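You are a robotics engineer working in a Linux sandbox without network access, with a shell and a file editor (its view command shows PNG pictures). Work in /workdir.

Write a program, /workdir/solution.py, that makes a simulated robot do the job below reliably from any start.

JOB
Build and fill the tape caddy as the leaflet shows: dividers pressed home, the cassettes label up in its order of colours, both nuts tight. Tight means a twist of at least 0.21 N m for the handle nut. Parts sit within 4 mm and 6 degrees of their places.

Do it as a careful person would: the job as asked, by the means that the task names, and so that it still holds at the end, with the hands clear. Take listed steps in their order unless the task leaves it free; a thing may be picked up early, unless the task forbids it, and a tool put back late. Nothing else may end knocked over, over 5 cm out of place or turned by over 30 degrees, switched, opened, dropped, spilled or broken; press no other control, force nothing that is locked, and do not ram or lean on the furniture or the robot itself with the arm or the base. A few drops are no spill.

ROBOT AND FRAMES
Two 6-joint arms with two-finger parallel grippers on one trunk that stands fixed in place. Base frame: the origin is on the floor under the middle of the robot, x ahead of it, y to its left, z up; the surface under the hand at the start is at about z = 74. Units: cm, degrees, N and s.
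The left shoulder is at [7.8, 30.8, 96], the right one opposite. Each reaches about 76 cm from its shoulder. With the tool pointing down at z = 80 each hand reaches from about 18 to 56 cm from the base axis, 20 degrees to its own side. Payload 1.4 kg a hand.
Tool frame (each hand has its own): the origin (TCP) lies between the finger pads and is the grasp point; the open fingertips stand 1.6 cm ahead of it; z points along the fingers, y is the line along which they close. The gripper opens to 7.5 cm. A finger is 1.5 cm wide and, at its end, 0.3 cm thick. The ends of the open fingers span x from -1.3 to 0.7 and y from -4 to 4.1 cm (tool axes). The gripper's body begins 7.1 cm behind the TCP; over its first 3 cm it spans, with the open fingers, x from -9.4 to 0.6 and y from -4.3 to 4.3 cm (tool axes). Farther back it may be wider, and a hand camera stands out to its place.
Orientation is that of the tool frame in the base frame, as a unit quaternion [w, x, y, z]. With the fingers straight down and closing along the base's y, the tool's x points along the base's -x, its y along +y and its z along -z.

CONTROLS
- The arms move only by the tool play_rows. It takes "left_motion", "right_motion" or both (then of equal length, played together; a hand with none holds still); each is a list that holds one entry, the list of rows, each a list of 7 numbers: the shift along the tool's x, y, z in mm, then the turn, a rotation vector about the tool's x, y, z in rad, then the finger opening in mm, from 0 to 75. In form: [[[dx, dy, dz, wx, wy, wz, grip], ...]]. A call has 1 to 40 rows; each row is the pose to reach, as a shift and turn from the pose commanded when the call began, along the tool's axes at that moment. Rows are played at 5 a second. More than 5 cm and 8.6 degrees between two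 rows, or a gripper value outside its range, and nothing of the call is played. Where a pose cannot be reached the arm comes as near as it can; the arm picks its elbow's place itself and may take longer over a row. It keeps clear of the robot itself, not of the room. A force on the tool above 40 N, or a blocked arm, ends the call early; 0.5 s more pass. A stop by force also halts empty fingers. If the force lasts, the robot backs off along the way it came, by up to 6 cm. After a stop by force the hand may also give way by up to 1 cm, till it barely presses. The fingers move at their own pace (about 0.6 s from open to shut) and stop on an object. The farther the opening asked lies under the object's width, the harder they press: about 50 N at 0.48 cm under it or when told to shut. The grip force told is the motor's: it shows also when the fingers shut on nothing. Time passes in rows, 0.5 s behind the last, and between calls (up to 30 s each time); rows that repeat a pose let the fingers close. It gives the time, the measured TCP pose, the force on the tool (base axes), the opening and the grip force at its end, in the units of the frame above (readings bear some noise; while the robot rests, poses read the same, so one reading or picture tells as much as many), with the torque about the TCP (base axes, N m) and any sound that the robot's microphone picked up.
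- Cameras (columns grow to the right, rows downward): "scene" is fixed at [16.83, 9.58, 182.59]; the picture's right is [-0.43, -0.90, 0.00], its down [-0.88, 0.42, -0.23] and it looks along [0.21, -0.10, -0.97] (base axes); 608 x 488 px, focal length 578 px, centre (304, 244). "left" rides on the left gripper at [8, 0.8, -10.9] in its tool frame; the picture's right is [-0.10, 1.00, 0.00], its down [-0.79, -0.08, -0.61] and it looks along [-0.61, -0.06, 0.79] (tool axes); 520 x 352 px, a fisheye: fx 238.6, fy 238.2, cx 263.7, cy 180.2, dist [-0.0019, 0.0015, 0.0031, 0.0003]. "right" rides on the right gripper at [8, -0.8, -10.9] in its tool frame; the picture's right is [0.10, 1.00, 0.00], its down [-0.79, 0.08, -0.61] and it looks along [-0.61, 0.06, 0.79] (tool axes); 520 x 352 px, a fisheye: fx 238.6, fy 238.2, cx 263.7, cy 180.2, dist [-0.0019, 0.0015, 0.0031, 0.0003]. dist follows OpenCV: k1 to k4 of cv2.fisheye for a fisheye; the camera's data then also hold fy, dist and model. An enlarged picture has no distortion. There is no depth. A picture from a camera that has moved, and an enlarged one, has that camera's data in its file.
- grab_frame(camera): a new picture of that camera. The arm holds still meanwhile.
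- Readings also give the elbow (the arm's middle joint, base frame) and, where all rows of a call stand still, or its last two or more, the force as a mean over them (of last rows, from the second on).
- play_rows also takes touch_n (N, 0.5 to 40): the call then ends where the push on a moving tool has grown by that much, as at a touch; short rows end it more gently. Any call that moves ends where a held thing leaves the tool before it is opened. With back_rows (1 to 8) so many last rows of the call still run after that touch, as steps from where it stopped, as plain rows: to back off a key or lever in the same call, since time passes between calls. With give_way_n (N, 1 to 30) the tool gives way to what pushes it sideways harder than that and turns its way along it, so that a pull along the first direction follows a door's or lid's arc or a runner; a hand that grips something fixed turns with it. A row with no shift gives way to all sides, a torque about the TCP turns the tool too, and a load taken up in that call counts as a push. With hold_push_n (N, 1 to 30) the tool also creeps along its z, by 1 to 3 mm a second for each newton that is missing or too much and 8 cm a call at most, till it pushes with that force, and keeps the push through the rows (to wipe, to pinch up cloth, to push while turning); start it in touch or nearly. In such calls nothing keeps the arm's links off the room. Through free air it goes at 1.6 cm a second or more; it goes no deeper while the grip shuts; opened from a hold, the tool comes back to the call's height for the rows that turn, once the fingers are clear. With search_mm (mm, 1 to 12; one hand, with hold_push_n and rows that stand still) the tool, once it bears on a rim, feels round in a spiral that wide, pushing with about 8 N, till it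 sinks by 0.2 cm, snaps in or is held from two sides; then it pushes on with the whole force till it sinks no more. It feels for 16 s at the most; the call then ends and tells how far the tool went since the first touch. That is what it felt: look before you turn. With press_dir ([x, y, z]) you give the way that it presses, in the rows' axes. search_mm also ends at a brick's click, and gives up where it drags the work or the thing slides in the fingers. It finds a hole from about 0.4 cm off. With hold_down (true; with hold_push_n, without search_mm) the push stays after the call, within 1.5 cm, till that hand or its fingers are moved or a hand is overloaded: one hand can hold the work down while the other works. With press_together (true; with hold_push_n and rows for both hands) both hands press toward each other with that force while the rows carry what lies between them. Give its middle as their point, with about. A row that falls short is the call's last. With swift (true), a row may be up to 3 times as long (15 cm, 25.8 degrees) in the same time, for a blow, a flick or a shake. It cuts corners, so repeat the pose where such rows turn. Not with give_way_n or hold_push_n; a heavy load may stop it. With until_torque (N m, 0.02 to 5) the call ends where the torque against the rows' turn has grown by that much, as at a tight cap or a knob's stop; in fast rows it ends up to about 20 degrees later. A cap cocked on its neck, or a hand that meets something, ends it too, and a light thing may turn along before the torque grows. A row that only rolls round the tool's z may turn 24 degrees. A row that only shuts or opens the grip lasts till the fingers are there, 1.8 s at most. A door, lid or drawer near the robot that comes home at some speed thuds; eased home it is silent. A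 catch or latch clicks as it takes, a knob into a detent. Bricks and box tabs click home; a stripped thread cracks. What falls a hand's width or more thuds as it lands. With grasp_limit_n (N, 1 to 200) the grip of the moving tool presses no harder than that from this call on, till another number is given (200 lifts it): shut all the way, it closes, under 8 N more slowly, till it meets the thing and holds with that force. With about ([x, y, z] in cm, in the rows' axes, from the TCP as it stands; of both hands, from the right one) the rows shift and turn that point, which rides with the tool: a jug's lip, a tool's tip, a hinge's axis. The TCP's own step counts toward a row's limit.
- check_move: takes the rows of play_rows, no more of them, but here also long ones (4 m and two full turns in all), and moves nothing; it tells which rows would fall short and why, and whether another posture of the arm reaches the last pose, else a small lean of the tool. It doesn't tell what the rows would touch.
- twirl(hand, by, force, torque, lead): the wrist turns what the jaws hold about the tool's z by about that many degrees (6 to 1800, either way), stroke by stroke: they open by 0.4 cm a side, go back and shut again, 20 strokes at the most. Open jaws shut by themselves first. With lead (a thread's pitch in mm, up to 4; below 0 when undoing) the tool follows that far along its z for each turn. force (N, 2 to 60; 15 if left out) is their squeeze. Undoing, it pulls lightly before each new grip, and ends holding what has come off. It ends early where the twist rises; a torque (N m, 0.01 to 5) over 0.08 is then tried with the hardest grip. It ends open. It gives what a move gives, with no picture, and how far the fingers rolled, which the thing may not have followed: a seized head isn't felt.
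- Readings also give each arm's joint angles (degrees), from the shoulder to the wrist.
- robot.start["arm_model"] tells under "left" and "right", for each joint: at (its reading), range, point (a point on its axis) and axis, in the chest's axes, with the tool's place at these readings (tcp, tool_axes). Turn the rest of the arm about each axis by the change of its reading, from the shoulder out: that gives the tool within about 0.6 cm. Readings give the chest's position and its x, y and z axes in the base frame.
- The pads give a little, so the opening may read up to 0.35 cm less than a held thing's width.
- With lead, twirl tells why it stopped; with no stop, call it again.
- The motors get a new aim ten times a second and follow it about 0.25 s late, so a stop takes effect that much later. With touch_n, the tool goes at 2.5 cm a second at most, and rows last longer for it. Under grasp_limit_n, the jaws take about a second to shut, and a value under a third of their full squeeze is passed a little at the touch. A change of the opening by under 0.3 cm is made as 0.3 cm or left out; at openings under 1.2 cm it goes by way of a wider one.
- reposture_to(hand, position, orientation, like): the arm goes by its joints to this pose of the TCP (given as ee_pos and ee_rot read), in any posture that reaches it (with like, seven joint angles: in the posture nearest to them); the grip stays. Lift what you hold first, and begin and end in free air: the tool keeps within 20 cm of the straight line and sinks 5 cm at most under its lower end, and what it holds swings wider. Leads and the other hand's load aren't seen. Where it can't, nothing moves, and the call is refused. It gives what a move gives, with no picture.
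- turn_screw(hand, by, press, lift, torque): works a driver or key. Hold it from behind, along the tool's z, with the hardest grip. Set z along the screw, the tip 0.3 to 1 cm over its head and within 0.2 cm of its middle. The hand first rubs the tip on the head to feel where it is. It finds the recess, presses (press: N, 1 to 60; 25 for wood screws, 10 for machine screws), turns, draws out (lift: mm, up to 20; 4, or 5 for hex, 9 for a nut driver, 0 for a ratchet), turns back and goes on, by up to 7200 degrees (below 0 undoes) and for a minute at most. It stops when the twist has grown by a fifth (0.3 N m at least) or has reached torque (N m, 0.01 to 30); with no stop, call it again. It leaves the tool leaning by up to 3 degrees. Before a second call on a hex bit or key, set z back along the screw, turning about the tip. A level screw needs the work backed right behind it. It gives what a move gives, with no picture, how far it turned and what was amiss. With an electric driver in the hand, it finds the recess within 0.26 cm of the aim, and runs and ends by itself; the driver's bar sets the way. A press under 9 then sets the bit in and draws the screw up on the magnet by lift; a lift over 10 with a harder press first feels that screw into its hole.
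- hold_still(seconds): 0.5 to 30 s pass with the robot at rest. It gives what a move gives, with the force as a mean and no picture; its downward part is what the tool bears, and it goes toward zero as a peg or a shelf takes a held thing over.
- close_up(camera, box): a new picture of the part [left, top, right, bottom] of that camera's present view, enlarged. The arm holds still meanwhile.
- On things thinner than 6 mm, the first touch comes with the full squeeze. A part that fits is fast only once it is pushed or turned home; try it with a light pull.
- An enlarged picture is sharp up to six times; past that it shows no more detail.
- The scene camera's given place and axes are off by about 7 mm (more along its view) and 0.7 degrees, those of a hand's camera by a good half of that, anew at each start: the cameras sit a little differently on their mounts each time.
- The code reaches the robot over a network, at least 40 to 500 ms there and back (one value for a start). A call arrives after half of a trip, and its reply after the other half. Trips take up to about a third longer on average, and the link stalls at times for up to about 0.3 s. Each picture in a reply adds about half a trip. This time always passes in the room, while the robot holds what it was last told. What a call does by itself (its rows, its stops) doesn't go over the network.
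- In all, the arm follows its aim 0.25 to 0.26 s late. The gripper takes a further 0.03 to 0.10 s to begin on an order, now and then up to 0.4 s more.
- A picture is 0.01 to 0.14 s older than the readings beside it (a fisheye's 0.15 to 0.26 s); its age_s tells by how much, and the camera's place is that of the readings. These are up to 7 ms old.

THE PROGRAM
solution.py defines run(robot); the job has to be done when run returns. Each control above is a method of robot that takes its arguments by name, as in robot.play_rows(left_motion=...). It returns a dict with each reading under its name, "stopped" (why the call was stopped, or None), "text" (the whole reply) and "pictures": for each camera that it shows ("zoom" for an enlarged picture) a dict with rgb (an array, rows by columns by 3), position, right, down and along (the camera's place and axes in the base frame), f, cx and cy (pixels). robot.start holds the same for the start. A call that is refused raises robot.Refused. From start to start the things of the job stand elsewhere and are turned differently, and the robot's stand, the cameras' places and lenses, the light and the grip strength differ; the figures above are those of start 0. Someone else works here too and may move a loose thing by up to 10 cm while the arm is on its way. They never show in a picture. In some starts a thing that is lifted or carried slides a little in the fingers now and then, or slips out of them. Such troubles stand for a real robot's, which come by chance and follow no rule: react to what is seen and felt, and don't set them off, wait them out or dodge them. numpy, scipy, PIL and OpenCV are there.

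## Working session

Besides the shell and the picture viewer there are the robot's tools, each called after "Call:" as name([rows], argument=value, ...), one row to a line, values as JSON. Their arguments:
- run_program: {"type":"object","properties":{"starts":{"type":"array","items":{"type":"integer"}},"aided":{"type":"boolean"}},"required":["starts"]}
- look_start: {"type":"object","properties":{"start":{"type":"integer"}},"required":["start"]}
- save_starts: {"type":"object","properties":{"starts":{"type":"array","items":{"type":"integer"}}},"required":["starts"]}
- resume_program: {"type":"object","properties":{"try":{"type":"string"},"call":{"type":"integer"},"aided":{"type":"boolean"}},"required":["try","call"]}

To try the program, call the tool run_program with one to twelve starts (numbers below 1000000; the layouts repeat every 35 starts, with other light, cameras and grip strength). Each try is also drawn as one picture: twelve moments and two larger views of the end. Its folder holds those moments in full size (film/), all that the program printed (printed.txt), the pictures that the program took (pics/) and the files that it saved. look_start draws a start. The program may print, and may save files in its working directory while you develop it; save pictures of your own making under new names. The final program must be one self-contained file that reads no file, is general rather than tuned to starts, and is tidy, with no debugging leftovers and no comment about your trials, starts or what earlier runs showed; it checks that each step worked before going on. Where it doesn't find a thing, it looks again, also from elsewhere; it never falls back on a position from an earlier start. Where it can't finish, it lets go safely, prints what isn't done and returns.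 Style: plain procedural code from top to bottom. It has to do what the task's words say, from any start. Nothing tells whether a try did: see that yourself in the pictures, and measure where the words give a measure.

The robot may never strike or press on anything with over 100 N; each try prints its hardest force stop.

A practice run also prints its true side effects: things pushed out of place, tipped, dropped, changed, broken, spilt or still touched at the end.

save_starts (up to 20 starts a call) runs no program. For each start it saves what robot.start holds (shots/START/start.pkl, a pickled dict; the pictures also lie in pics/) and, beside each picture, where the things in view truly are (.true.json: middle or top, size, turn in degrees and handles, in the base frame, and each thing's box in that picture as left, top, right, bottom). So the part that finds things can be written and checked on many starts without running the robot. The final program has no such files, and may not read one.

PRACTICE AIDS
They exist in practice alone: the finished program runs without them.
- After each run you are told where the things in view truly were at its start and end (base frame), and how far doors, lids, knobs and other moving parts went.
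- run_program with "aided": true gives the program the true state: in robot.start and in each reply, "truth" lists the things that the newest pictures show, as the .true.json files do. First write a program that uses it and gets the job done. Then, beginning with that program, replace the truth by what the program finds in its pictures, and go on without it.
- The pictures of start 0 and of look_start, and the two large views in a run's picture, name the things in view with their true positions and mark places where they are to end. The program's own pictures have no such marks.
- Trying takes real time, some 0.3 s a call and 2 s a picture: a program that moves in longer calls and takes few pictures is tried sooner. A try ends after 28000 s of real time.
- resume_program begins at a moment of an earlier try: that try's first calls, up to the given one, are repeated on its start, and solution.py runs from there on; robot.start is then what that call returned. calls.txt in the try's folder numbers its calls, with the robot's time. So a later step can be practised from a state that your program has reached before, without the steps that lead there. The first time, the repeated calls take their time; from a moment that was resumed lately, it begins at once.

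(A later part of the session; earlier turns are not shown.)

```bash
cd /workdir && cat src/look.py src/move.py
```

```text
# ---------------------------------------------------------------- looking

def log(*words):
    pass


def keep(*words):
    pass


def dump(*words):
    pass


def checkpoint(*words):
    pass


def adopt(pic, camera):
    """Tie a new picture to the filter; a hand camera's place tells that arm's joint readings."""
    if camera in HANDS:
        note_joints(camera, inverse(camera, camera_pose(pic) @ inv(ARM[camera]["mount"]))[0])
    return dict(pic, camera=camera)


def surroundings(pic, without=()):
    """All known solids near a picture's field of view, in the camera's frame."""
    view = inv(where(pic["camera"] + " camera"))
    pic["up"] = view[:3, 2]
    solids = [pair for hand in HANDS for pair in arm_solids(hand, hand != pic["camera"])]
    for name, thing in THING.items():
        if name not in without:
            solids += spread_out(thing["shape"], where(name))
    h, w = pic["rgb"].shape[:2]
    corners = rays(pic, np.array([[0, 0], [w, 0], [0, h], [w, h]], float))
    axis = unit(corners.mean(0))
    opening = np.arccos((corners @ axis).min())
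    near = []
    for T, s in solids:
        T = view @ T
        dist = np.linalg.norm(T[:3, 3])
        if dist < s["reach"] or np.arccos(T[:3, 3] @ axis / dist) < opening + np.arcsin(s["reach"] / dist) + 0.1:
            near.append((T, s))
    return near


def picture_noise(name, T):
    """What one picture cannot tell about a thing's pose: mostly its distance, and more so for a small thing."""
    size = 2 * THING[name]["shape"][0]["reach"]
    sight = inv(T)[:3, 3]
    cov = variances(0.008, 0.03 + 1.2 / size)
    cov[:3, :3] += np.outer(sight, sight) * (0.015 / size) ** 2
    return cov


def riders(name):
    return [n for n in THING if PARENT[n] == name]


def fit_thing(pic, name, extra=None):
    """Match a thing in a picture near where the filter expects it, without yet believing the result.
    With extra uncertainty, what rides on the thing is matched along with it."""
    T0, H, cov = relative(pic["camera"] + " camera", name)
    cov, family = cov + picture_noise(name, T0), [] if extra is None else riders(name)
    before, others = cov if extra is None else cov + extra, surroundings(pic, [name] + family)
    shape = THING[name]["shape"] + [dict(s, T=T) for n in family for T, s in spread_out(THING[n]["shape"], VALUE[n])]
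    T, after, share, count = match(pic, T0, before, lambda T, step: edge_samples(pic, T, shape, others, step))
    change = offset(T0, T)
    return dict(H=H, before=before, after=after, change=change, share=share, count=count, extra=extra,
                surprise=change @ np.linalg.solve(cov, change))


def believe(fit):
    update_filter(fit["H"], fit["before"], fit["change"], fit["after"])


def corners_of(name):
    thing = THING[name]
    signs = np.array(np.meshgrid([-1, 1], [-1, 1], [-1, 1])).reshape(3, -1).T
    return apply(where(name), np.vstack([apply(T, signs * half) for T, half in thing["blocks"]]))


def snapshot(camera, points=None, border=8):
    """A new picture: the camera's whole view, or an enlarged one of the part that holds the points."""
    robot = LINK["robot"]
    if points is not None:
        lens = ARM[camera]["lens"] if camera in HANDS else ROOM["lens"]
        h, w = lens["rgb"].shape[:2]
        P = apply(inv(where(camera + " camera")), points)
        uv = project(lens, P[P[:, 2] > 1])
        if len(uv):
            low, high = np.clip(uv.min(0) - border, 0, [w, h]), np.clip(uv.max(0) + border, 0, [w, h])
            middle, half = (low + high) / 2, np.maximum((high - low) / 2, w / 13)
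            frame_box = np.clip(np.r_[middle - half, middle + half], 0, [w, h, w, h]).astype(int)
            if (high - low).min() > 4 and half.max() < (150 if camera in HANDS else 280):
                return adopt(robot.close_up(camera=camera, box=frame_box.tolist())["pictures"]["zoom"], camera)
    return adopt(robot.grab_frame(camera=camera)["pictures"][camera], camera)


FINGER_OUTER = [(0.6, y, z) for y, z in ((4.18, 0.6), (4.29, 0), (4.43, -0.8), (4.69, -1.6), (5.11, -2.6), (5.94, -4.6))]
FINGER_INNER = [(x, 3.75, z) for x, z in ((-4.33, -3.8), (-3.72, -3), (-3.07, -2), (-2.44, -1), (-1.85, 0))]
FINGER_TIP = [(0.6, 3.86, 1.54), (0.6, 3.88, 1.54)]


def calibrate_mount(hand, pics):
    """Find where the camera sits from the open fingers' outline in the mean of several pictures."""
    pic = {key: pics[0][key] for key in ("f", "fy", "cx", "cy", "dist")}
    pic["rgb"] = np.mean([p["rgb"] for p in pics], 0)
    X, tangent, edge = [], [], []
    for s in (-1, 1):
        for chain in (FINGER_OUTER, FINGER_INNER, FINGER_TIP):
            for a, b in zip(np.array(chain) * [1, s, 1], np.array(chain[1:]) * [1, s, 1]):
                X += [a + (b - a) * k for k in (0.17, 0.5, 0.83)]
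                tangent += [s * unit(b - a)] * 3
                edge += [len(edge)] * 3

    def sample(T, step):
        P = apply(T, X)
        along = unit(project(pic, apply(T, np.array(X) + 0.01 * np.array(tangent))) - project(pic, P))
        return dict(X=np.array(X), across=along[:, ::-1] * [1, -1], change=np.full((len(X), 3), 3 ** -0.5),
                    known=np.ones(len(X), bool), edge=np.array(edge), dist=np.linalg.norm(P, axis=1))

    T0, H, cov = relative(hand + " camera", hand)
    cov = cov + variances(0.04, 0.6)
    T, after, share, _ = match(pic, T0, cov, sample)
    log("mount", hand, share, T[:3, 3], T0[:3, 3])
    if share > 0.6:
        update_filter(H, cov, offset(T0, T), after)
    return share > 0.6


def share_seen(hand, C, points, hidden=()):
    """The share of the points that the hand's camera would see from the pose C."""
    mount, held = VALUE[hand + " camera"], ARM[hand]["held"]
    own = spread_out(hand_shape(round(ARM[hand]["grip"] / 10 if held is None else ARM[hand]["gap"], 1)), inv(mount))
    own += spread_out(THING[held]["shape"][:1], inv(mount) @ VALUE[held]) if held else []
    solids = arm_solids(other(hand)) + [pair for name, thing in THING.items() if name not in (*hidden, held)
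                                        for pair in spread_out(thing["shape"][:1], where(name))]
    P = apply(inv(C), points)
    seen = in_view(ARM[hand]["lens"], project(ARM[hand]["lens"], P), 12) & (cast(0 * UP, unit(P), own)[1] < 0)
    return np.mean(seen & (cast(C[:3, 3], unit(points - C[:3, 3]), solids)[0] > np.linalg.norm(P, axis=1) - 0.4))


def find_view(hand, points, distances, liking=None, hidden=(), slopes=(28, 85)):
    """A posture from which the hand's camera sees the points well, or None. liking(sight) adds a cost."""
    rng, n = RANDOM, 5000
    target = (points.min(0) + points.max(0)) / 2
    az, slope = rng.uniform(0, 2 * np.pi, n), rng.uniform(*slopes, n) * DEG
    sight = -np.column_stack([np.cos(slope) * np.cos(az), np.cos(slope) * np.sin(az), np.sin(slope)])
    right = unit(np.cross(sight, rng.standard_normal((n, 3))))
    aim = Rotation.from_rotvec(np.column_stack([rng.uniform(-24, -8, n), rng.uniform(-10, 10, n), np.zeros(n)]) * DEG)
    C = pose(np.stack([right, np.cross(sight, right), sight], -1) @ aim.as_matrix(),
             target - sight * rng.uniform(*distances, (n, 1)))
    q, room = solve(hand, C @ inv(VALUE[hand + " camera"]))
    cost = travel(ARM[hand]["joints"], q) / 60 + (liking(sight) if liking else 0) + 0.1 * np.maximum(12 - room, 0)
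    order = np.flatnonzero(room > 4)
    order = order[np.argsort(cost[order])][:400]
    order = order[posture_gap(hand, q[order], obstacles()) > 2.5] if len(order) else order
    best = (np.inf, None)
    for k in order[:50]:
        if cost[k] > best[0]:
            break
        seen = share_seen(hand, C[k], points, hidden)
        if cost[k] + 6 * (1 - seen) < best[0] and seen > 0.3:
            best = (cost[k] + 6 * (1 - seen), q[k])
    return best[1]


def read_holes(pic, name):
    """Find which face of a divider or an upright has the dowel holes, and make that its bottom.
    A clearer view overrules an earlier one."""
    T = relative(pic["camera"] + " camera", name)[0]
    solids, top = surroundings(pic, [name]), SIZE[THING[name]["kind"]][2] / 2
    for side in (-1, 1):
        spots = np.array([[(dx, y + dy, side * top) for dx in (-0.1, 0, 0.1) for dy in (-0.1, 0, 0.1)]
                          for y in (-DOWEL, DOWEL, -1.0, 1.0, -2.55, 2.55)])
        P = apply(T, spots)
        dist, uv = np.linalg.norm(P, axis=-1), project(pic, P)
        facing = -side * unit(P[0, 4]) @ T[:3, 2]
        seen = in_view(pic, uv[:, 4], 4) & (cast(0 * UP, unit(P[:, 4]), solids)[0] > dist[:, 4] - 0.3)
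        if facing < 0.5 or facing * pic["f"] / dist.mean() < 10:
            continue
        light = pick_pixels(smooth(pic, 0.8), uv).sum(-1).mean(-1)
        ratios = [2 * light[k] / (light[k + 2] + light[k + 4]) for k in (0, 1) if seen[k::2].all()]
        clarity = facing * len(ratios) * (1.5 if ratios and max(ratios) < 0.75 else 1)
        log("holes", name, side, facing, np.array(ratios), THING[name].get("oriented"))
        if clarity > THING[name].get("oriented", 0.7) and (max(ratios) < 0.75 or min(ratios) > 0.92):
            if (max(ratios) < 0.75) == (side > 0):
                turn_block(name, pose(rot([np.pi, 0, 0]), 0 * UP))
            THING[name]["oriented"] = min(clarity, 1.4)


def slack(name, cm, degrees):
    """The covariance, in its own axes, with which a thing may have slid in the fingers or on the table."""
    if PARENT[name] not in HANDS:
        return level_cov(where(name), cm, degrees)
    A = adjoint(inv(VALUE[name]))
    return A @ variances([cm, 0.02 * cm, cm], [0.1 * degrees, degrees, 0.1 * degrees]) @ A.T


def vanished(pic, name):
    """Whether the bare table shows where a thing should be."""
    P = apply(relative(pic["camera"] + " camera", name)[0], skin(THING[name]["kind"])[0])
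    P = P + 0.25 * (P.mean(0) - P)
    uv, depth = project(pic, P), cast(0 * UP, unit(P), surroundings(pic, [name]))[0]
    seen = (P[:, 2] > 2) & in_view(pic, uv, 4) & (depth > np.linalg.norm(P, axis=1))
    return seen.mean() > 0.4 and np.mean(likeness(pick_pixels(tones(pic), uv[seen]), "table") > 0.5) > 0.4


def track(pic, name):
    """Update a thing from a picture, searching wider if it isn't quite where it was expected.
    Gives True if it was found, False if it is not there and None if the picture can't tell."""
    fit, good = fit_thing(pic, name), 0.68 if name in ("base", "rack") else 0.78
    if fit["count"] < 12:
        return False if vanished(pic, name) else None
    for cm, degrees in ((0.4, 4), (1.3, 12)):
        strained = fit["surprise"] > 30 and fit["extra"] is None
        if (fit["share"] < good or strained) and PARENT[name] != "base":
            wider = fit_thing(pic, name, slack(name, cm, degrees))
            gain = (wider["share"] - 0.3) * wider["count"] - (fit["share"] - 0.3) * fit["count"]
            if wider["share"] > 0.6 and wider["count"] > 15 and gain > (-1 if strained else 5 + 0.1 * fit["count"]):
                fit = wider
    log("track", pic["camera"], name, "share", fit["share"], fit["count"], "surprise", fit["surprise"],
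        fit["change"] * [1, 1, 1, 57, 57, 57], "" if fit["extra"] is None else "WIDE")
    if fit["share"] < 0.5:
        return False if fit["count"] > 25 and fit["share"] < 0.4 or vanished(pic, name) else None
    if fit["extra"] is not None:
        loosen(name, fit["extra"])
    believe(fit)
    return True


def look(camera, names, points=None, border=10, neighbours=False, holes=False):
    """Take a picture of the things and update them, and if asked all others in it. Gives track's verdicts."""
    pic = snapshot(camera, np.vstack([corners_of(name) for name in names]) if points is None else points, border)
    dump(pic, names)
    verdicts = {name: track(pic, name) for name in names}
    view = inv(where(camera + " camera"))
    for name in [n for n in THING if neighbours and n not in names and n != "leaflet"]:
        P = apply(view, where(name)[:3, 3])
        if P[2] > 3 and np.linalg.norm(P) < 42 and in_view(pic, project(pic, P), 5):
            verdicts[name] = track(pic, name)
    for name in verdicts:
        if holes and verdicts[name] and THING[name]["kind"] in ("divider", "upright") and PARENT[name] != "base":
            read_holes(pic, name)
    keep(pic, list(verdicts))
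    return verdicts


# ---------------------------------------------------------------- moving without touching

ROOM = {}
LINK = {}


def other(hand):
    return HANDS[hand == "left"]


def obstacles(without=()):
    """Boxes to keep off: the robot's stand, the walls at the table's ends and all things not in a hand.
    While a thing's place is unknown, all the space in which it could stand counts too."""
    ends = min(ROOM["outline"][:, 1].min(), -55), max(ROOM["outline"][:, 1].max(), 58)
    boxes = [(shift([4, 0, 85]), np.array([13.0, 50.0, 8.0]))] + [(shift([6, y, 96]), np.full(3, 9.0)) for y in (-30, 30)]
    boxes += [(shift([40, y + 21 * np.sign(y), 100]), np.array([70.0, 20.0, 70.0])) for y in ends]
    if ROOM.get("unsure"):
        boxes.append((shift([60, 0, TABLE]), np.array([40.0, 80.0, 11.0])))
    if "leaflet" not in THING:
        boxes.append((shift([80, 0, TABLE]), np.array([20.0, 50.0, 28.0])))
    for name, thing in THING.items():
        if name not in without and PARENT[name] not in HANDS:
            T = where(name)
            boxes += [(T @ Tb, half) for Tb, half in thing["blocks"]]
    return boxes


def place_balls(T, balls):
    points = balls[:, :3] @ np.swapaxes(T[..., :3, :3], -1, -2) + T[..., None, :3, 3]
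    return np.concatenate([points, np.broadcast_to(balls[:, 3:], points.shape[:-1] + (1,))], -1)


def box_gap(points, T, half):
    d = np.abs((points - T[:3, 3]) @ T[:3, :3]) - half
    return np.linalg.norm(np.maximum(d, 0), axis=-1) + np.minimum(d.max(-1), 0)


def clearance(balls, boxes, limit=3.0):
    """The least distance, up to limit, from balls (..., n, 4) to the table and the boxes."""
    flat = balls.reshape(-1, 4)
    x, y, low, wide = flat[:, 0], flat[:, 1], flat[:, 2] - flat[:, 3] - limit, flat[:, 3] + limit
    gap = np.minimum(low + limit - TABLE, limit)
    if len(flat):
        left, right = (flat[:, :2] - wide[:, None]).min(0), (flat[:, :2] + wide[:, None]).max(0)
        for T, half in boxes:
            reach, c = np.abs(T[:3, :3]) @ half, T[:3, 3]
            if (c[:2] + reach[:2] > left).all() and (c[:2] - reach[:2] < right).all():
                near = np.flatnonzero((low < c[2] + reach[2]) & (np.abs(y - c[1]) < reach[1] + wide))
                near = near[np.abs(x[near] - c[0]) < reach[0] + wide[near]]
                gap[near] = np.minimum(gap[near], box_gap(flat[near, :3], T, half) - flat[near, 3])
    return gap.reshape(balls.shape[:-1]).min(-1)


def tool_at(hand, q):
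    return foot_error(hand) @ forward(hand, q + VALUE[hand + " zero"])[0]


def carried_balls(hand):
    balls = hand_balls(hand, round(max(ARM[hand]["gap"], ARM[hand]["grip"] / 10), 1))
    held = ARM[hand]["held"]
    return balls if held is None else np.vstack([balls, place_balls(VALUE[held], part_balls(THING[held]["kind"]))])


def bulk(hand, q):
    """A whole arm as a few big balls, to keep the two arms apart."""
    side = 0.85 if hand == "left" else -0.85
    tool = [(0, 0, 0, 3.0), (-2, 3, -4, 4.0), (-2, -3, -4, 4.0), (-7, 3, -7, 4.0), (-7, -3, -7, 4.0),
            (-4.4, 0, -12, 4.5), (3, side, -12, 2.5), (8.6, side, -11.8, 2.5)]
    held = ARM[hand]["held"]
    if held is not None:
        tool += [(*p[:3], 1.0) for p in place_balls(VALUE[held], part_balls(THING[held]["kind"]))[::5]]
    return np.concatenate([place_balls(tool_at(hand, q), np.array(tool)), arm_balls(hand, q)], -2)


def arms_gap(mine, theirs):
    d = np.linalg.norm(mine[..., :, None, :3] - theirs[:, :3], axis=-1) - mine[..., :, None, 3] - theirs[:, 3]
    return d.min((-1, -2))


def posture_gap(hand, q, boxes, limit=3.0):
    """The clearance of an arm, with what it carries, from the room and from the other arm."""
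    gap = clearance(np.concatenate([place_balls(tool_at(hand, q), carried_balls(hand)), arm_balls(hand, q)[..., :-3, :]],
                                   -2), boxes, limit)
    theirs = bulk(other(hand), np.array([ARM[other(hand)]["joints"], *ARM[other(hand)]["claims"]])).reshape(-1, 4)
    return np.minimum(gap, arms_gap(bulk(hand, q), theirs) - 1.5)


def travel(a, b):
    """About how far the gripper moves between two postures, in cm."""
    return np.linalg.norm((b - a) * [50, 50, 38, 25, 22, 12], axis=-1)


def between(a, b, step):
    n = int(travel(a, b) / step) + 1
    return a + np.outer(np.arange(1, n + 1) / n, b - a)


def find_route(hand, goal):
    """Corner postures of a clear way to the goal posture, or None. The margin may shrink near both ends."""
    start, boxes, rng = ARM[hand]["joints"], obstacles(), np.random.default_rng(0)
    ends = posture_gap(hand, np.array([start, goal]), boxes)

    def clear(corners, margin):
        for step in (6.0, 1.0):
            q = np.vstack([between(a, b, step) for a, b in zip(corners, corners[1:])])
            need = np.minimum(margin, np.minimum(ends[0] - 0.15 + 0.12 * travel(start, q),
                                                 ends[1] - 0.15 + 0.12 * travel(goal, q)))
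            if (posture_gap(hand, q, boxes) < need).any():
                return False
        return True

    def above(q, height):
        """A posture higher up, its tool leaning further if the wrist's range asks for it."""
        T = tool_at(hand, q)
        out = unit((T[:3, 3] - ARM[hand]["foot"]) * [1, 1, 0])
        for lean in np.arange(0, 50, 8) * DEG:
            higher, room = solve(hand, pose(rot(lean * np.cross(out, UP)) @ T[:3, :3], T[:3, 3] + height * UP))
            if room > 1:
                return higher
        return q + np.array([0, -height / 50, 0, 0, 0, 0])

    low, high = ARM[hand]["range"].T + np.array([[0.05], [-0.05]])
    routes = [[start, goal]]
    routes += [[start, above(start, a), above(goal, b), goal] for a in (0, 4, 9, 15, 22) for b in (0, 4, 9, 15, 22)]
    routes.sort(key=lambda corners: sum(map(travel, corners, corners[1:])))
    for margin in (2.5, 1.2):
        for corners in routes:
            if clear(corners, margin):
                return corners
        for k in range(120):
            first, last = above(start, rng.uniform(0, 18)), above(goal, rng.uniform(0, 18))
            via = (first + last) / 2 + rng.normal([0, -0.2, 0, 0, 0, 0], [0.25, 0.2, 0.3, 0.4, 0.4, 0.4])
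            corners = [start, first, np.clip(via, low, high), last, goal]
            if clear(corners, margin):
                return corners
    return None


def take_in(reply):
    for hand in HANDS:
        note_joints(hand, inverse(hand, read_pose(reply, hand))[0])
        ARM[hand]["gap"] = reply[hand + "_finger_gap"]
        ARM[hand]["force"] = np.array(reply.get(hand + "_mean force", reply[hand + "_force"]))
    return reply


def cut_short(reply):
    return bool(reply["stopped"]) or any("reach" in key for key in reply)


def play(hand, poses, **options):
    """Play commanded poses as rows, in as many calls as it takes. Gives the last reply."""
    a, poses = ARM[hand], list(poses)
    while True:
        rows = []
        for T in poses[:40]:
            d = offset(a["command"], T)
            if np.linalg.norm(d[3:]) > 2.6:
                break
            rows.append([float(x) for x in (*(10 * d[:3]), *d[3:], a["grip"])])
        reply = take_in(LINK["robot"].play_rows(**{hand + "_motion": [rows]}, **options))
        a["command"], poses = poses[len(rows) - 1], poses[len(rows):]
        if cut_short(reply):
            a["command"] = read_pose(reply, hand)
        if cut_short(reply) or not poses:
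            return reply


def rows_through(hand, postures, step):
    """Commanded poses along a fine chain of postures: at most step cm apart, and closer at both ends."""
    T = np.concatenate([ARM[hand]["command"][None], forward(hand, postures)[0]])
    d = inv(T[:-1]) @ T[1:]
    turn = np.arccos(np.clip((np.trace(d[:, :3, :3], axis1=1, axis2=2) - 1) / 2, -1, 1))
    length = np.r_[0, np.cumsum(np.maximum(np.linalg.norm(d[:, :3, 3], axis=1) / step, turn / (6.5 * DEG)))]
    marks, at = [], 0.0
    while at < length[-1]:
        at += min(1.0, 0.3 + 0.6 * at, 0.25 + 0.4 * (length[-1] - at))
        marks.append(min(np.searchsorted(length, at), len(T) - 1))
    return list(T[marks]) + [T[-1]]


def go(hand, goal, short=0):
    """Move to a posture round whatever is in the way, or to so many cm short of it. Tells whether it got there."""
    corners = find_route(hand, goal)
    if corners is None:
        return False
    corners[0] = inverse(hand, ARM[hand]["command"])[0]
    chain = np.vstack([between(a, b, 0.25) for a, b in zip(corners, corners[1:])])
    chain = chain[:max(len(chain) - 4 * short, 0)]
    if len(chain) and cut_short(play(hand, rows_through(hand, chain, 3.0 if ARM[hand]["held"] else 4.2))):
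        return False
    ARM[hand]["unrest"] = ARM[hand]["unrest"][-30:] + [abs(ARM[hand]["force"][2])]
    return True


def line(A, B, step, turn=4 * DEG):
    d = offset(A, B)
    n = int(max(np.linalg.norm(d[:3]) / step, np.linalg.norm(d[3:]) / turn)) + 1
    return [moved(A, d * k / n) for k in range(1, n + 1)]


def reading_for(hand, T):
    return forward(hand, solve_exactly(hand, T))[0]


def slide(hand, T, step=1.0, **options):
    """Move the true tool straight to T."""
    goal = reading_for(hand, T)
    return play(hand, line(ARM[hand]["command"], goal, step) + [goal], **options)


def set_grip(hand, cm, **options):
    ARM[hand]["grip"] = float(np.clip(10 * cm, 0, 75))
    return play(hand, [ARM[hand]["command"]] * 3, **options)


PARK = np.radians([-35, -16, 114, 74, 90, 0])


def park(hand):
    return travel(ARM[hand]["joints"], PARK) < 2 or go(hand, PARK)


def reach(hand, goal, also=(), short=0):
    """Go to a posture. The other arm first makes way if it is near that one or those that are to follow."""
    theirs = bulk(other(hand), ARM[other(hand)]["joints"])
    if arms_gap(bulk(hand, np.array([goal, *also])), theirs).min() < 3.5:
        park(other(hand))
    return go(hand, goal, short) or park(other(hand)) and go(hand, goal, short)


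def nudge(hand, T, step=0.6, gain=1.0):
    """Move the true tool straight to T, keeping the lead that the command has over the arm."""
    goal = moved(ARM[hand]["command"], gain * offset(where(hand), T))
    return play(hand, line(ARM[hand]["command"], goal, step) + [goal])


def lag(hand):
    """How far the tool stands above its command; it grows with what the tool presses on."""
    return forward(hand, ARM[hand]["joints"])[0][2, 3] - ARM[hand]["command"][2, 3]


def rise(hand, height):
    """Lift the tool straight up, as far as the arm allows."""
    T = where(hand)
    heights = np.linspace(0, height, 12)
    room = solve(hand, shift(np.outer(heights, UP)) @ T)[1]
    top = heights[max(np.argmax(np.r_[room[1:], -1] < 0.5), 1)]
    start = ARM[hand]["command"]
    low, high = (reading_for(hand, shift(h * UP) @ T) for h in (min(top, 1.0), top))
    return play(hand, line(start, low, 0.5) + line(low, high, 1.2) + [high])
```

```bash
cd /workdir && cat src/plan.py src/survey.py src/devrun.py src/exp6.py; cat lg.sh
```

```text
# ---------------------------------------------------------------- choosing grasps and regrasps

PAD = np.array([(x, 0, z, 0) for z in np.arange(1.45, -1.6, -0.3) for x in np.arange(0.45, -0.7 - 0.85 * (1.6 - z), -0.3)])
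ROUND = ("nut", "bottle")
PICK_PATH = [shift(h * UP) for h in (0, 1.5, 3.5)]


@lru_cache(None)
def grasps(kind):
    """Tool poses in a part's frame, with the width to grip and a cost for each."""
    half, found, angles = np.array(SIZE[kind]) / 2, [], np.arange(72) * 5 * DEG
    palm = np.array([(x, 0, -5.6, 0) for x in range(-9, 2)])
    for i in ([1] if kind in ROUND else np.flatnonzero(half < 3.5)):
        plane = [(i + 1) % 3, (i + 2) % 3]
        face = dict(nut=np.array([0.55, 0.7]), bottle=np.array([1.5, 0.7])).get(kind, half[plane])
        spots = [np.linspace(-1, 1, min(2 * int(h / 1.6) + 3, 9)) * (h - min(0.9, 0.5 * h)) for h in face]
        spots = dict(nut=[(0.2, 0.3, 0.42, 0.55), (-0.2, 0, 0.2)], bottle=[(-0.8, 0, 0.7), (0,)]).get(kind, spots)
        for sign in ((1,) if kind in ROUND else (1, -1)):
            R = np.zeros((72, 3, 3))
            R[:, i, 1], R[:, plane, 2] = sign, np.column_stack([np.cos(angles), np.sin(angles)])
            R[:, :, 0] = np.cross(R[:, :, 1], R[:, :, 2])
            for centre in np.stack(np.meshgrid(*spots), -1).reshape(-1, 2) @ np.eye(3)[plane]:
                T = pose(R, centre - R[:, :, 2])
                pads = place_balls(T, PAD)[..., :3]
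                inside = (np.abs(pads[..., plane]) < face).all(-1)
                area = 0.09 * inside.sum(1)
                middle = (pads * inside[..., None]).sum(1) / np.maximum(inside.sum(1), 1)[:, None]
                cost = 0.35 / np.maximum(area, 0.3) + 0.03 * np.linalg.norm(middle, axis=1) + 0.25 * (area > 5)
                cost += 0.6 * (half[i] > 3.2) + (1.5 * np.abs(middle[:, 0]) if kind in ROUND else 0)
                ok = (area > 0.55) & (box_gap(place_balls(T, palm)[..., :3], np.eye(4), half).min(1) > 0.3)
                found += [(g, 2 * half[i], c) for g, c in zip(T[ok], cost[ok])]
    return tuple(np.array(v) for v in zip(*found))


def opening_for(kind, width):
    return np.minimum(width + (0.9 if kind == "cassette" else 1.4), 7.5)


@lru_cache(None)
def rests(kind):
    """The ways a part may be put down on the table: its pose, a cost for how easily it tips, and the grasps
    that keep the fingers level and the gripper off the table."""
    half, G, found = np.array(SIZE[kind]) / 2, grasps(kind)[0], []
    turns = [(0, 0, 0), (0, 90, 0), (0, -90, 0), (180, 0, 0), (90, 0, 0), (-90, 0, 0)]
    for R in [rot(np.radians(turn)) for turn in turns[:1 if kind in ROUND else 6]]:
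        extent = np.abs(R) @ half
        T = pose(R, UP * (TABLE + extent[2]))
        ok = (np.abs((T @ G)[:, 2, 1]) < 0.1) & ((T @ G)[:, 2, 2] < 0.1)
        ok[ok] = clearance(place_balls(T @ G[ok], hand_balls("left", 3.0)), []) > 0.17
        if extent[2] / extent[:2].min() < 6.5:
            found.append((T, 0.04 * extent[2] / extent[:2].min(), ok))
    return found


def reach_cost(hand, T, path):
    """A cost for tool poses from the room in the arm's joints along a path; infinite where there is none."""
    room = np.min([solve(hand, step @ T)[1] for step in path], 0)
    cost = 0.5 * np.clip(1 - room / 16, 0, 1) ** 2 + 0.15 * (1 + T[..., 2, 2]) + 0.6 * (room < 4)
    return np.where(room > 1.5, cost, np.inf)


def crowd_cost(hand, T, opening, path, boxes):
    """A cost for tool poses from how near the gripper and the arm come to other things along a path."""
    gap = np.full(len(T), 1.5)
    for step in path:
        for width in np.unique(opening):
            some = np.flatnonzero((opening == width) & (gap > 0.17))
            there = step @ T[some]
            balls = [place_balls(there, hand_balls(hand, width)), arm_balls(hand, solve(hand, there)[0])[..., :5, :]]
            gap[some] = np.minimum(gap[some], clearance(np.concatenate(balls, -2), boxes, 1.5))
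    return np.where(gap > 0.17, 0.25 * (1 - gap / 1.5) + 0.06 / np.maximum(gap, 0.1), np.inf)


def free_spots(kind, boxes, count):
    """Places on the table, spread out, with the most room round them."""
    x, y = np.meshgrid(np.arange(24, 62, 1.5), np.arange(-48, 48, 1.5))
    P = np.column_stack([x.ravel(), y.ravel(), np.full(x.size, TABLE + 0.5)])
    room = np.min([box_gap(P, T, half) for T, half in boxes], 0)
    near, far = np.sort([np.hypot(*(P - ARM[hand]["foot"])[:, :2].T) for hand in HANDS], 0)
    need = min(max(SIZE[kind][:2]) / 2, 5)
    score = np.minimum(room, 11) - 0.4 * np.maximum(near - 42, 0) - 0.04 * np.maximum(far - 48, 0)
    score[(room < need + 1.5) | (table_margin(P) < need + 2)] = -np.inf
    spots = []
    for k in range(count):
        best = np.argmax(score - 0.5 * np.maximum(far - 48, 0) * (k % 3 == 1))
        if np.isfinite(score[best]):
            spots.append(P[best] * [1, 1, 0])
            score -= 6 * np.exp(-np.sum((P - P[best]) ** 2, 1) / 7.0 ** 2)
            score[best] = -np.inf
    return spots


def table_poses(kind, boxes, count):
    """Poses in which a part could be put down: (pose, cost, usable grasps, number of the place)."""
    found = []
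    for n, spot in enumerate(free_spots(kind, boxes, count)):
        near = [(T, half) for T, half in boxes if box_gap(spot + TABLE * UP, T, half) < max(SIZE[kind]) + 2]
        for rest, toll, usable in rests(kind):
            T = shift(spot) @ spin(np.arange(0, 360, 20) * DEG) @ rest
            P = place_balls(T, part_balls(kind))[..., :3]
            room = np.min([table_margin(P).min(1)] + [box_gap(P, *block).min(1) for block in near], 0)
            found += [(t, toll, usable, n if kind in ROUND else len(found) + k) for k, t in enumerate(T[room > 1.3])]
    return found


def plan_transfer(name, goals, path, liking=None, without=(), spots=9):
    """The cheapest chain of picks and puts that brings a part to one of the goal poses, where the hand follows
    the path. Gives the cost and a list of steps (hand, pose picked at, grasp, width, pose put at)."""
    kind, holder = THING[name]["kind"], PARENT[name]
    boxes, (G, width, own) = obstacles([name, *without]), grasps(kind)
    starts = [where(name) @ spin(a * DEG) for a in range(0, 360, 15 if kind in ROUND else 360)]
    if holder in HANDS:
        G, width, own = np.r_[G, [inv(VALUE[name])]], np.r_[width, THING[name]["width"]], np.r_[own, 0]
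        starts = starts[:1]
    places, n = starts + list(goals), len(G)
    ends, group = len(places), [0] * len(starts) + [1] * len(goals)

    def costs(T, some, steps):
        return np.concatenate([reach_cost(hand, T @ G[some], steps) + own[some] + 0.5 for hand in HANDS], -1)

    def check(k, columns, row):
        """Add to a place's costs what its surroundings ask."""
        for h, hand in enumerate(HANDS):
            some = np.flatnonzero((columns // n == h) & np.isfinite(row))
            g, at_goal = columns[some] % n, group[k] == 1
            row[some] += crowd_cost(hand, places[k] @ G[g], opening_for(kind, width[g]), path if at_goal else PICK_PATH, boxes)
            row[some] += liking(places[k], G[g]) if liking and at_goal else 0

    def cheapest(M):
        at, trail, best = np.where(np.equal(group, 0), 0.0, np.inf), [], (np.inf, [])
        for _ in range(4):
            holding = (at[:, None] + M).min(0)
            put = (holding + M).min(1)
            trail.append((at, holding, put))
            k = np.argmin(np.where(np.equal(group, 1), put, np.inf))
            if group[k] == 1 and put[k] < best[0]:
                best = (put[k], [])
                for step in range(len(trail) - 1, -1, -1):
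                    g = np.argmin(trail[step][1] + M[k])
                    source = np.argmin(trail[step][0] + M[:, g])
                    best[1].insert(0, (source, g, k))
                    k = np.argmin(np.where(np.equal(group, group[source]), trail[step - 1][2], np.inf))
            at = np.full(max(group) + 1, np.inf)
            np.minimum.at(at, group, put)
            at[:2] = np.inf
            at = at[group]
            if at.min() + 1.4 > best[0]:
                break
        return best

    columns, M = np.arange(2 * n), np.full((ends, 2 * n), np.inf, np.float32)
    for k, T in enumerate(places):
        some = np.flatnonzero((np.abs((T @ G)[:, 2, 1]) < 0.5) & ((T @ G)[:, 2, 2] < 0.25))
        if k == 0 and holder in HANDS:
            M[0, HANDS.index(holder) * n + n - 1] = 0
            continue
        M[k, np.r_[some, some + n]] = costs(T, some, path if group[k] else PICK_PATH[::2])
        check(k, columns, M[k])
    total, chain = cheapest(M)
    first, last = M[:len(starts)].min(0), M[len(starts):].min(0)
    if total > 3.4 and spots and np.isfinite(first.min() + last.min()):
        staged, rng = table_poses(kind, boxes, spots), np.random.default_rng(0)
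        usable = {id(u): np.r_[u, True][:n] for _, _, u, _ in staged}
        wanted = np.zeros(n, bool)
        for u in usable.values():
            for cost in (*first.reshape(2, n), *last.reshape(2, n), own):
                order = np.argsort(np.where(u, cost + 0.4 * rng.random(n), np.inf))[:22]
                wanted[order[np.isfinite(cost[order])]] = True
        some = np.flatnonzero(wanted | (first.reshape(2, n).min(0) == 0))
        columns = np.r_[some, some + n]
        M = np.vstack([M[:, columns], np.full((len(staged), len(columns)), np.inf, np.float32)])
        places, group = places + [p[0] for p in staged], group + [2 + p[3] for p in staged]
        for key, u in usable.items():
            rows, inner = np.flatnonzero([id(p[2]) == key for p in staged]), np.flatnonzero(u[some])
            T = np.array(places)[ends + rows, None]
            cost = costs(T, some[inner], PICK_PATH[::2]) + staged[rows[0]][1] + 0.15
            cost[np.tile((np.abs((T @ G[some[inner]])[..., 2, 1]) > 0.35), 2)] = np.inf
            M[np.ix_(ends + rows, np.r_[inner, inner + len(some)])] = cost
        checked = set(range(ends))
        while True:
            total, chain = cheapest(M)
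            doubtful = {k for step in chain for k in step[::2]} - checked
            if not doubtful:
                break
            for k in doubtful:
                check(k, columns, M[k])
            checked |= doubtful
            if len(checked) > ends + 250:
                M[[k not in checked for k in range(len(M))]] = np.inf
    return total, [(HANDS[columns[g] // n], places[a], G[columns[g] % n], width[columns[g] % n], places[b]) for a, g, b in chain]


# ---------------------------------------------------------------- the survey

DIVIDERS = ["divider %d" % k for k in range(1, 7)]
UPRIGHTS, NUTS = ["upright 1", "upright 2"], ["nut 1", "nut 2"]
LOOSE = ["leaflet", "base", "rack", "handle", "bottle"] + UPRIGHTS + DIVIDERS + NUTS


def find_missing(camera, names):
    """Look for those of the things whose place is unknown. Tells whether all are known now."""
    if any(name not in THING for name in names):
        pic, failed = snapshot(camera), set()
        map_table(pic)
        for name in names:
            kind = "cassette" if name in COLOURS else name.split()[0]
            if name not in THING and name.split()[0] not in failed:
                if not find_in(pic, name, kind, name if name in COLOURS else None):
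                    failed.add(name.split()[0])
        keep(pic, list(THING))
    return all(name in THING for name in names)


def step_aside(hand):
    """Swing an arm to where it hides least of the table from the scene camera."""
    x, y = np.meshgrid(np.arange(27, 70, 3.0), np.arange(-50, 52, 3.0))
    P = np.column_stack([x.ravel(), y.ravel(), np.full(x.size, TABLE + 1)])
    eye, now = where("scene camera")[:3, 3], ARM[hand]["joints"]
    q = np.radians(RANDOM.uniform([-125, -35, 85, 60, 90, 0], [-20, 15, 130, 80, 90, 0], (60, 6)))
    q = q[(posture_gap(hand, q, obstacles()) > 2.5) & (tool_at(hand, q)[:, 2, 2] < -0.8)]
    cost = travel(now, q) / 3000
    for k, posture in enumerate(q):
        ARM[hand]["joints"] = posture
        cost[k] += np.mean(cast(eye, unit(P - eye), arm_solids(hand))[1] >= 0)
    ARM[hand]["joints"] = now
    return any(go(hand, posture) for posture in q[np.argsort(cost)[:3]])


def nearer_hand(point):
    return HANDS[int(point[1] < 0)]


def view_from_above(hand, point, distances):
    patch = point + np.array([(x, y, 0) for x in (-7, 0, 7) for y in (-7, 0, 7)])
    q = find_view(hand, patch, distances, hidden=list(THING), slopes=(40, 88))
    return q is not None and reach(hand, q)


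def search(names, near=None):
    """Look for things with every camera, from more and more places. Tells whether all were found."""
    before, ROOM["unsure"] = ROOM.get("unsure"), True
    spots = [np.array([x, y, TABLE]) for x in (58, 36) for y in (0, 25, -25, 45, -45)]
    spots = [near] * 2 + sorted(spots, key=lambda p: np.linalg.norm(p - near)) if near is not None else spots
    found = find_missing("scene", names)
    for k, spot in enumerate(spots + spots[::-1]):
        hand = nearer_hand(spot) if k % 2 == 0 or abs(spot[1]) > 15 else other(nearer_hand(spot))
        if not found and ARM[hand]["held"] is None and view_from_above(hand, spot, (26, 36)):
            found = find_missing(hand, names)
        if not found and k in (2, len(spots)):
            for hand in HANDS:
                step_aside(hand)
            found = find_missing("scene", names)
    ROOM["unsure"] = before
    return found


def calibrate(hand):
    """Learn an arm's true geometry by looking at the base from several sides."""
    pics, sights, good = [], [], 0

    def liking(sight):
        return sum(3 * np.exp(-np.sum((sight - earlier) ** 2, 1) / 0.3) for earlier in sights) + 0 * sight[:, 0]

    for k in range(9):
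        q = find_view(hand, corners_of("base"), (32, 42) if good < 2 else (24, 36), liking, ["base"])
        if good < 5 and q is not None and reach(hand, q):
            sights.append(unit(where("base")[:3, 3] - where(hand + " camera")[:3, 3]))
            pics.append(snapshot(hand))
            fit = fit_thing(pics[-1], "base")
            if fit["share"] < 0.6:
                fit = max(fit, *[fit_thing(pics[-1], "base", variances(cm, 2 * cm)) for cm in (1.0, 2.5)], key=lambda f: f["share"])
            log("calibrate", hand, fit["share"], fit["count"], fit["surprise"], fit["change"] * [1, 1, 1, 57, 57, 57])
            if fit["share"] > 0.5:
                believe(fit)
                good += 1
            keep(pics[-1], ["base"])
        if good == 3 and q is not None:
            find_missing(hand, LOOSE)
        if good == 5:
            break
    return bool(pics) and calibrate_mount(hand, pics) and good >= 3


def read_colours(pic, spots, hidden):
    """The colours at seven groups of points, each colour once, or None if the picture leaves doubt."""
    P = apply(inv(where(pic["camera"] + " camera")), spots)
    uv, dist = project(pic, P), np.linalg.norm(P, axis=-1)
    depth = cast(0 * UP, unit(P).reshape(-1, 3), surroundings(pic, [hidden]))[0].reshape(dist.shape)
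    seen, tone = in_view(pic, uv, 3) & (depth > dist - 0.5), pick_pixels(tones(pic), uv)
    if seen.sum(1).min() < 3:
        return None
    distance = np.array([[np.median(np.linalg.norm((t[s] - TONE[c][0]) / TONE[c][1] * [1, 1, 0.5], axis=1))
                          for c in COLOURS] for t, s in zip(tone, seen)])
    order = linear_sum_assignment(distance)[1]
    log("colours", hidden, [COLOURS[k] for k in order], distance[range(7), order], np.sort(distance)[:, 1])
    return [COLOURS[k] for k in order] if (distance.argmin(1) == order).all() and distance[range(7), order].max() < 2.5 else None


def colours_on(name, spots):
    """Read a row of colours on a thing, with the scene camera or else from nearer."""
    for camera in ("scene", "left", "right", "left", "right", "left"):
        flat = apply(where(name), spots.reshape(-1, 3))
        if camera in HANDS:
            q = find_view(camera, flat[::5], (22, 42), hidden=[name], slopes=(20, 60) if name == "leaflet" else (55, 88))
            if q is None or not reach(camera, q):
                continue
        pic = snapshot(camera, flat, 25)
        found = track(pic, name) and read_colours(pic, apply(where(name), spots), name)
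        keep(pic, [name])
        if found:
            return found
    return None


def survey():
    """Find all things, calibrate both arms and read the colours. Gives the leaflet's order, or None."""
    ROOM.update(lens=LINK["robot"].start["pictures"]["scene"], unsure=True)
    map_table(adopt(ROOM["lens"], "scene"))
    for hand in HANDS:
        step_aside(hand)
    find_missing("scene", LOOSE)
    if not search(["leaflet", "base"]):
        return None
    for hand in HANDS:
        if not calibrate(hand) and not calibrate(hand):
            return None
    search(LOOSE)
    patch = np.array([(x, side * y, 0) for x in (-0.3, 0, 0.3) for y in (3.8, 4.3, 4.8) for side in (-1, 1)])
    drawn = np.array([[MIDDLE + PITCH * (k - 3), 0, 0] + patch for k in range(7)])
    order = colours_on("leaflet", PANEL + 0.518 * drawn[..., [2, 0, 1]] * [1, -1, 1])
    racked = "rack" in THING and colours_on("rack", np.array([slot + 3.45 * UP + patch for slot in RACK_SLOTS]))
    for colour, slot in zip(racked or (), RACK_SLOTS):
        add_thing(colour, "cassette", shift(slot), variances([0.1, 0.15, 0.03], [0.1, 1.0, 0.7]), colour, "rack")
        THING["rack"]["shape"] = THING["rack"]["shape"][:1]
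    ROOM["unsure"] = False
    return order if racked else None


import sys,pickle,time,os,traceback
np.set_printoptions(precision=2,suppress=True,linewidth=200)
DEV=dict(n=0,calls=0,t0=time.time(),clock=0,file=None,rec=[])
def log(*w):
    print('[%d %.0fs %.0f]'%(DEV['calls'],DEV['clock'],time.process_time()),*[('%.3g'%x if isinstance(x,float) else x) for x in w],file=DEV['file'],flush=True)
def bgr(pic,scale=1): return cv2.resize(np.ascontiguousarray(pic['rgb'][...,::-1]),None,fx=scale,fy=scale,interpolation=cv2.INTER_CUBIC if scale>=1 else cv2.INTER_AREA)
def dots(im,uv,scale=1,col=(0,0,255),r=14):
    for u in uv: cv2.circle(im,(int(((u[0]+.5)*scale-.5)*16),int(((u[1]+.5)*scale-.5)*16)),r,col,-1,cv2.LINE_AA,4)
    return im
def draw(pic,names=None,scale=1,im=None,col=(0,0,255),step=9.0):
    if im is None: im=bgr(pic,scale)
    for n in names or THING:
        T=relative(pic['camera']+' camera',n)[0]
        m=edge_samples(pic,T,THING[n]['shape'],surroundings(pic,[n]),step)
        dots(im,project(pic,apply(T,m['X'])),scale,col)
    return im
def keep(pic,names,tag=''):
    im=draw(pic,names) if names else bgr(pic); cv2.putText(im,'%d %s %s'%(DEV['calls'],pic['camera'],tag),(4,16),0,0.55,(255,0,255),2)
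    cv2.imwrite('o%04d.jpg'%DEV['calls'],im,[1,80])
STATE=lambda:(VALUE,BLOCK,PARENT,THING,FILTER,ARM,ROOM)
def dump(pic,names):
    if DEV.get('dump') and len(names)>1: pickle.dump((STATE(),pic,names),open('look%04d.pkl'%DEV['calls'],'wb'))
def checkpoint(tag=''):
    pickle.dump(DEV['rec'],open('rec.pkl','wb'))
    pickle.dump(STATE(),open('state%04d.pkl'%DEV['calls'],'wb')); log('checkpoint',tag)
def restore(path):
    for d,s in zip(STATE(),pickle.load(open(path,'rb'))): d.clear(); d.update(s)
    DEV['calls']=int(path[-8:-4])
class Spy:
    def __init__(s,robot): s.r=robot; s.start=robot.start; s.Refused=robot.Refused
    def __getattr__(s,name):
        f=getattr(s.r,name)
        def call(**kw):
            r=f(**kw); DEV['calls']+=1; DEV['clock']=r.get('clock',DEV['clock'])
            if 'truth' in r: DEV['truth']=r['truth']
            odd={k:v for k,v in r.items() if not k.startswith(('left_','right_','chest')) and 'joints allow' not in k and 'cx and cy' not in k and not k.startswith('stopped in') and k not in('clock','pictures','text','truth','taken','stops so far') and v is not None}
            if name=='play_rows':
                h='left' if 'left_motion' in kw else 'right'; row=np.array(kw[h+'_motion'][0][-1]); C=moved(ARM[h]['command'],np.r_[row[:3]/10,row[3:6]])
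                DEV['rec'].append((DEV['calls'],h,sys._getframe(2).f_code.co_name,sys._getframe(3).f_code.co_name,C,read_pose(r,h),r.get(h+'_mean force',r[h+'_force']),r[h+'_wrist_torque'],r[h+'_finger_gap']))
            if odd: log(name,'ODD',odd)
            return r
        return call
def dev_begin(robot):
    DEV['file']=open('log.txt','w'); LINK['robot']=Spy(robot)
def run(robot):
    dev_begin(robot); restore('/workdir/runs/017_start0/state0689.pkl'); DEV['dump']=1
    for h in HANDS: ARM[h]['unrest']=[1.0]
    try:
        for k,name in enumerate(COLOURS):
            log('INSTALL',name,install(name,MIDDLE+PITCH*(k-3))); checkpoint()
        log('INSTALL',install('handle',MIDDLE)); checkpoint()
    except Exception: log(traceback.format_exc())
#!/bin/bash
# lg.sh run [pattern-to-drop]
grep -Ev "${2:-track|settled|sighted|checkpoint|put |sink|holes|gripped}" /workdir/runs/$1/log.txt | cut -c1-${3:-200}
```

```bash
cd /workdir; ls runs; ls runs/019_start0 | grep -v "^o\|^look" | head -30; ls pics v | head -80
```

```text
002_start0
003_start0
004_start0
005_start5
007_start0
008_start0
009_start0
010_start0
011_start0
012_start0
012_start1
012_start2
012_start3
013_start0
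014_start0
014_start3
015_start0
016_start0
017_start0
018_start0
019_start0
calls.txt
film
film.png
log.txt
pics
printed.txt
rec.pkl
solution.py
state0774.pkl
state0819.pkl
state0862.pkl
state0908.pkl
state0951.pkl
state0995.pkl
state1062.pkl
state1102.pkl
pics:

v:
a.jpg
a.png
all.jpg
b.png
g0.png
g1.png
g10.png
g11.png
g2.png
g3.png
g4.png
g5.png
g6.png
g7.png
g8.png
g9.png
k.png
m.jpg
mount0.pkl
o1.txt
o2.txt
out.txt
res1.pkl
res2.pkl
res3.pkl
state0.pkl
state1.pkl
state2.pkl
world0.pkl
world1.pkl
world10.pkl
world11.pkl
world12.pkl
world13.pkl
world14.pkl
world15.pkl
world16.pkl
world17.pkl
world18.pkl
world19.pkl
world2.pkl
world3.pkl
world4.pkl
world5.pkl
world6.pkl
world7.pkl
world8.pkl
world9.pkl
```

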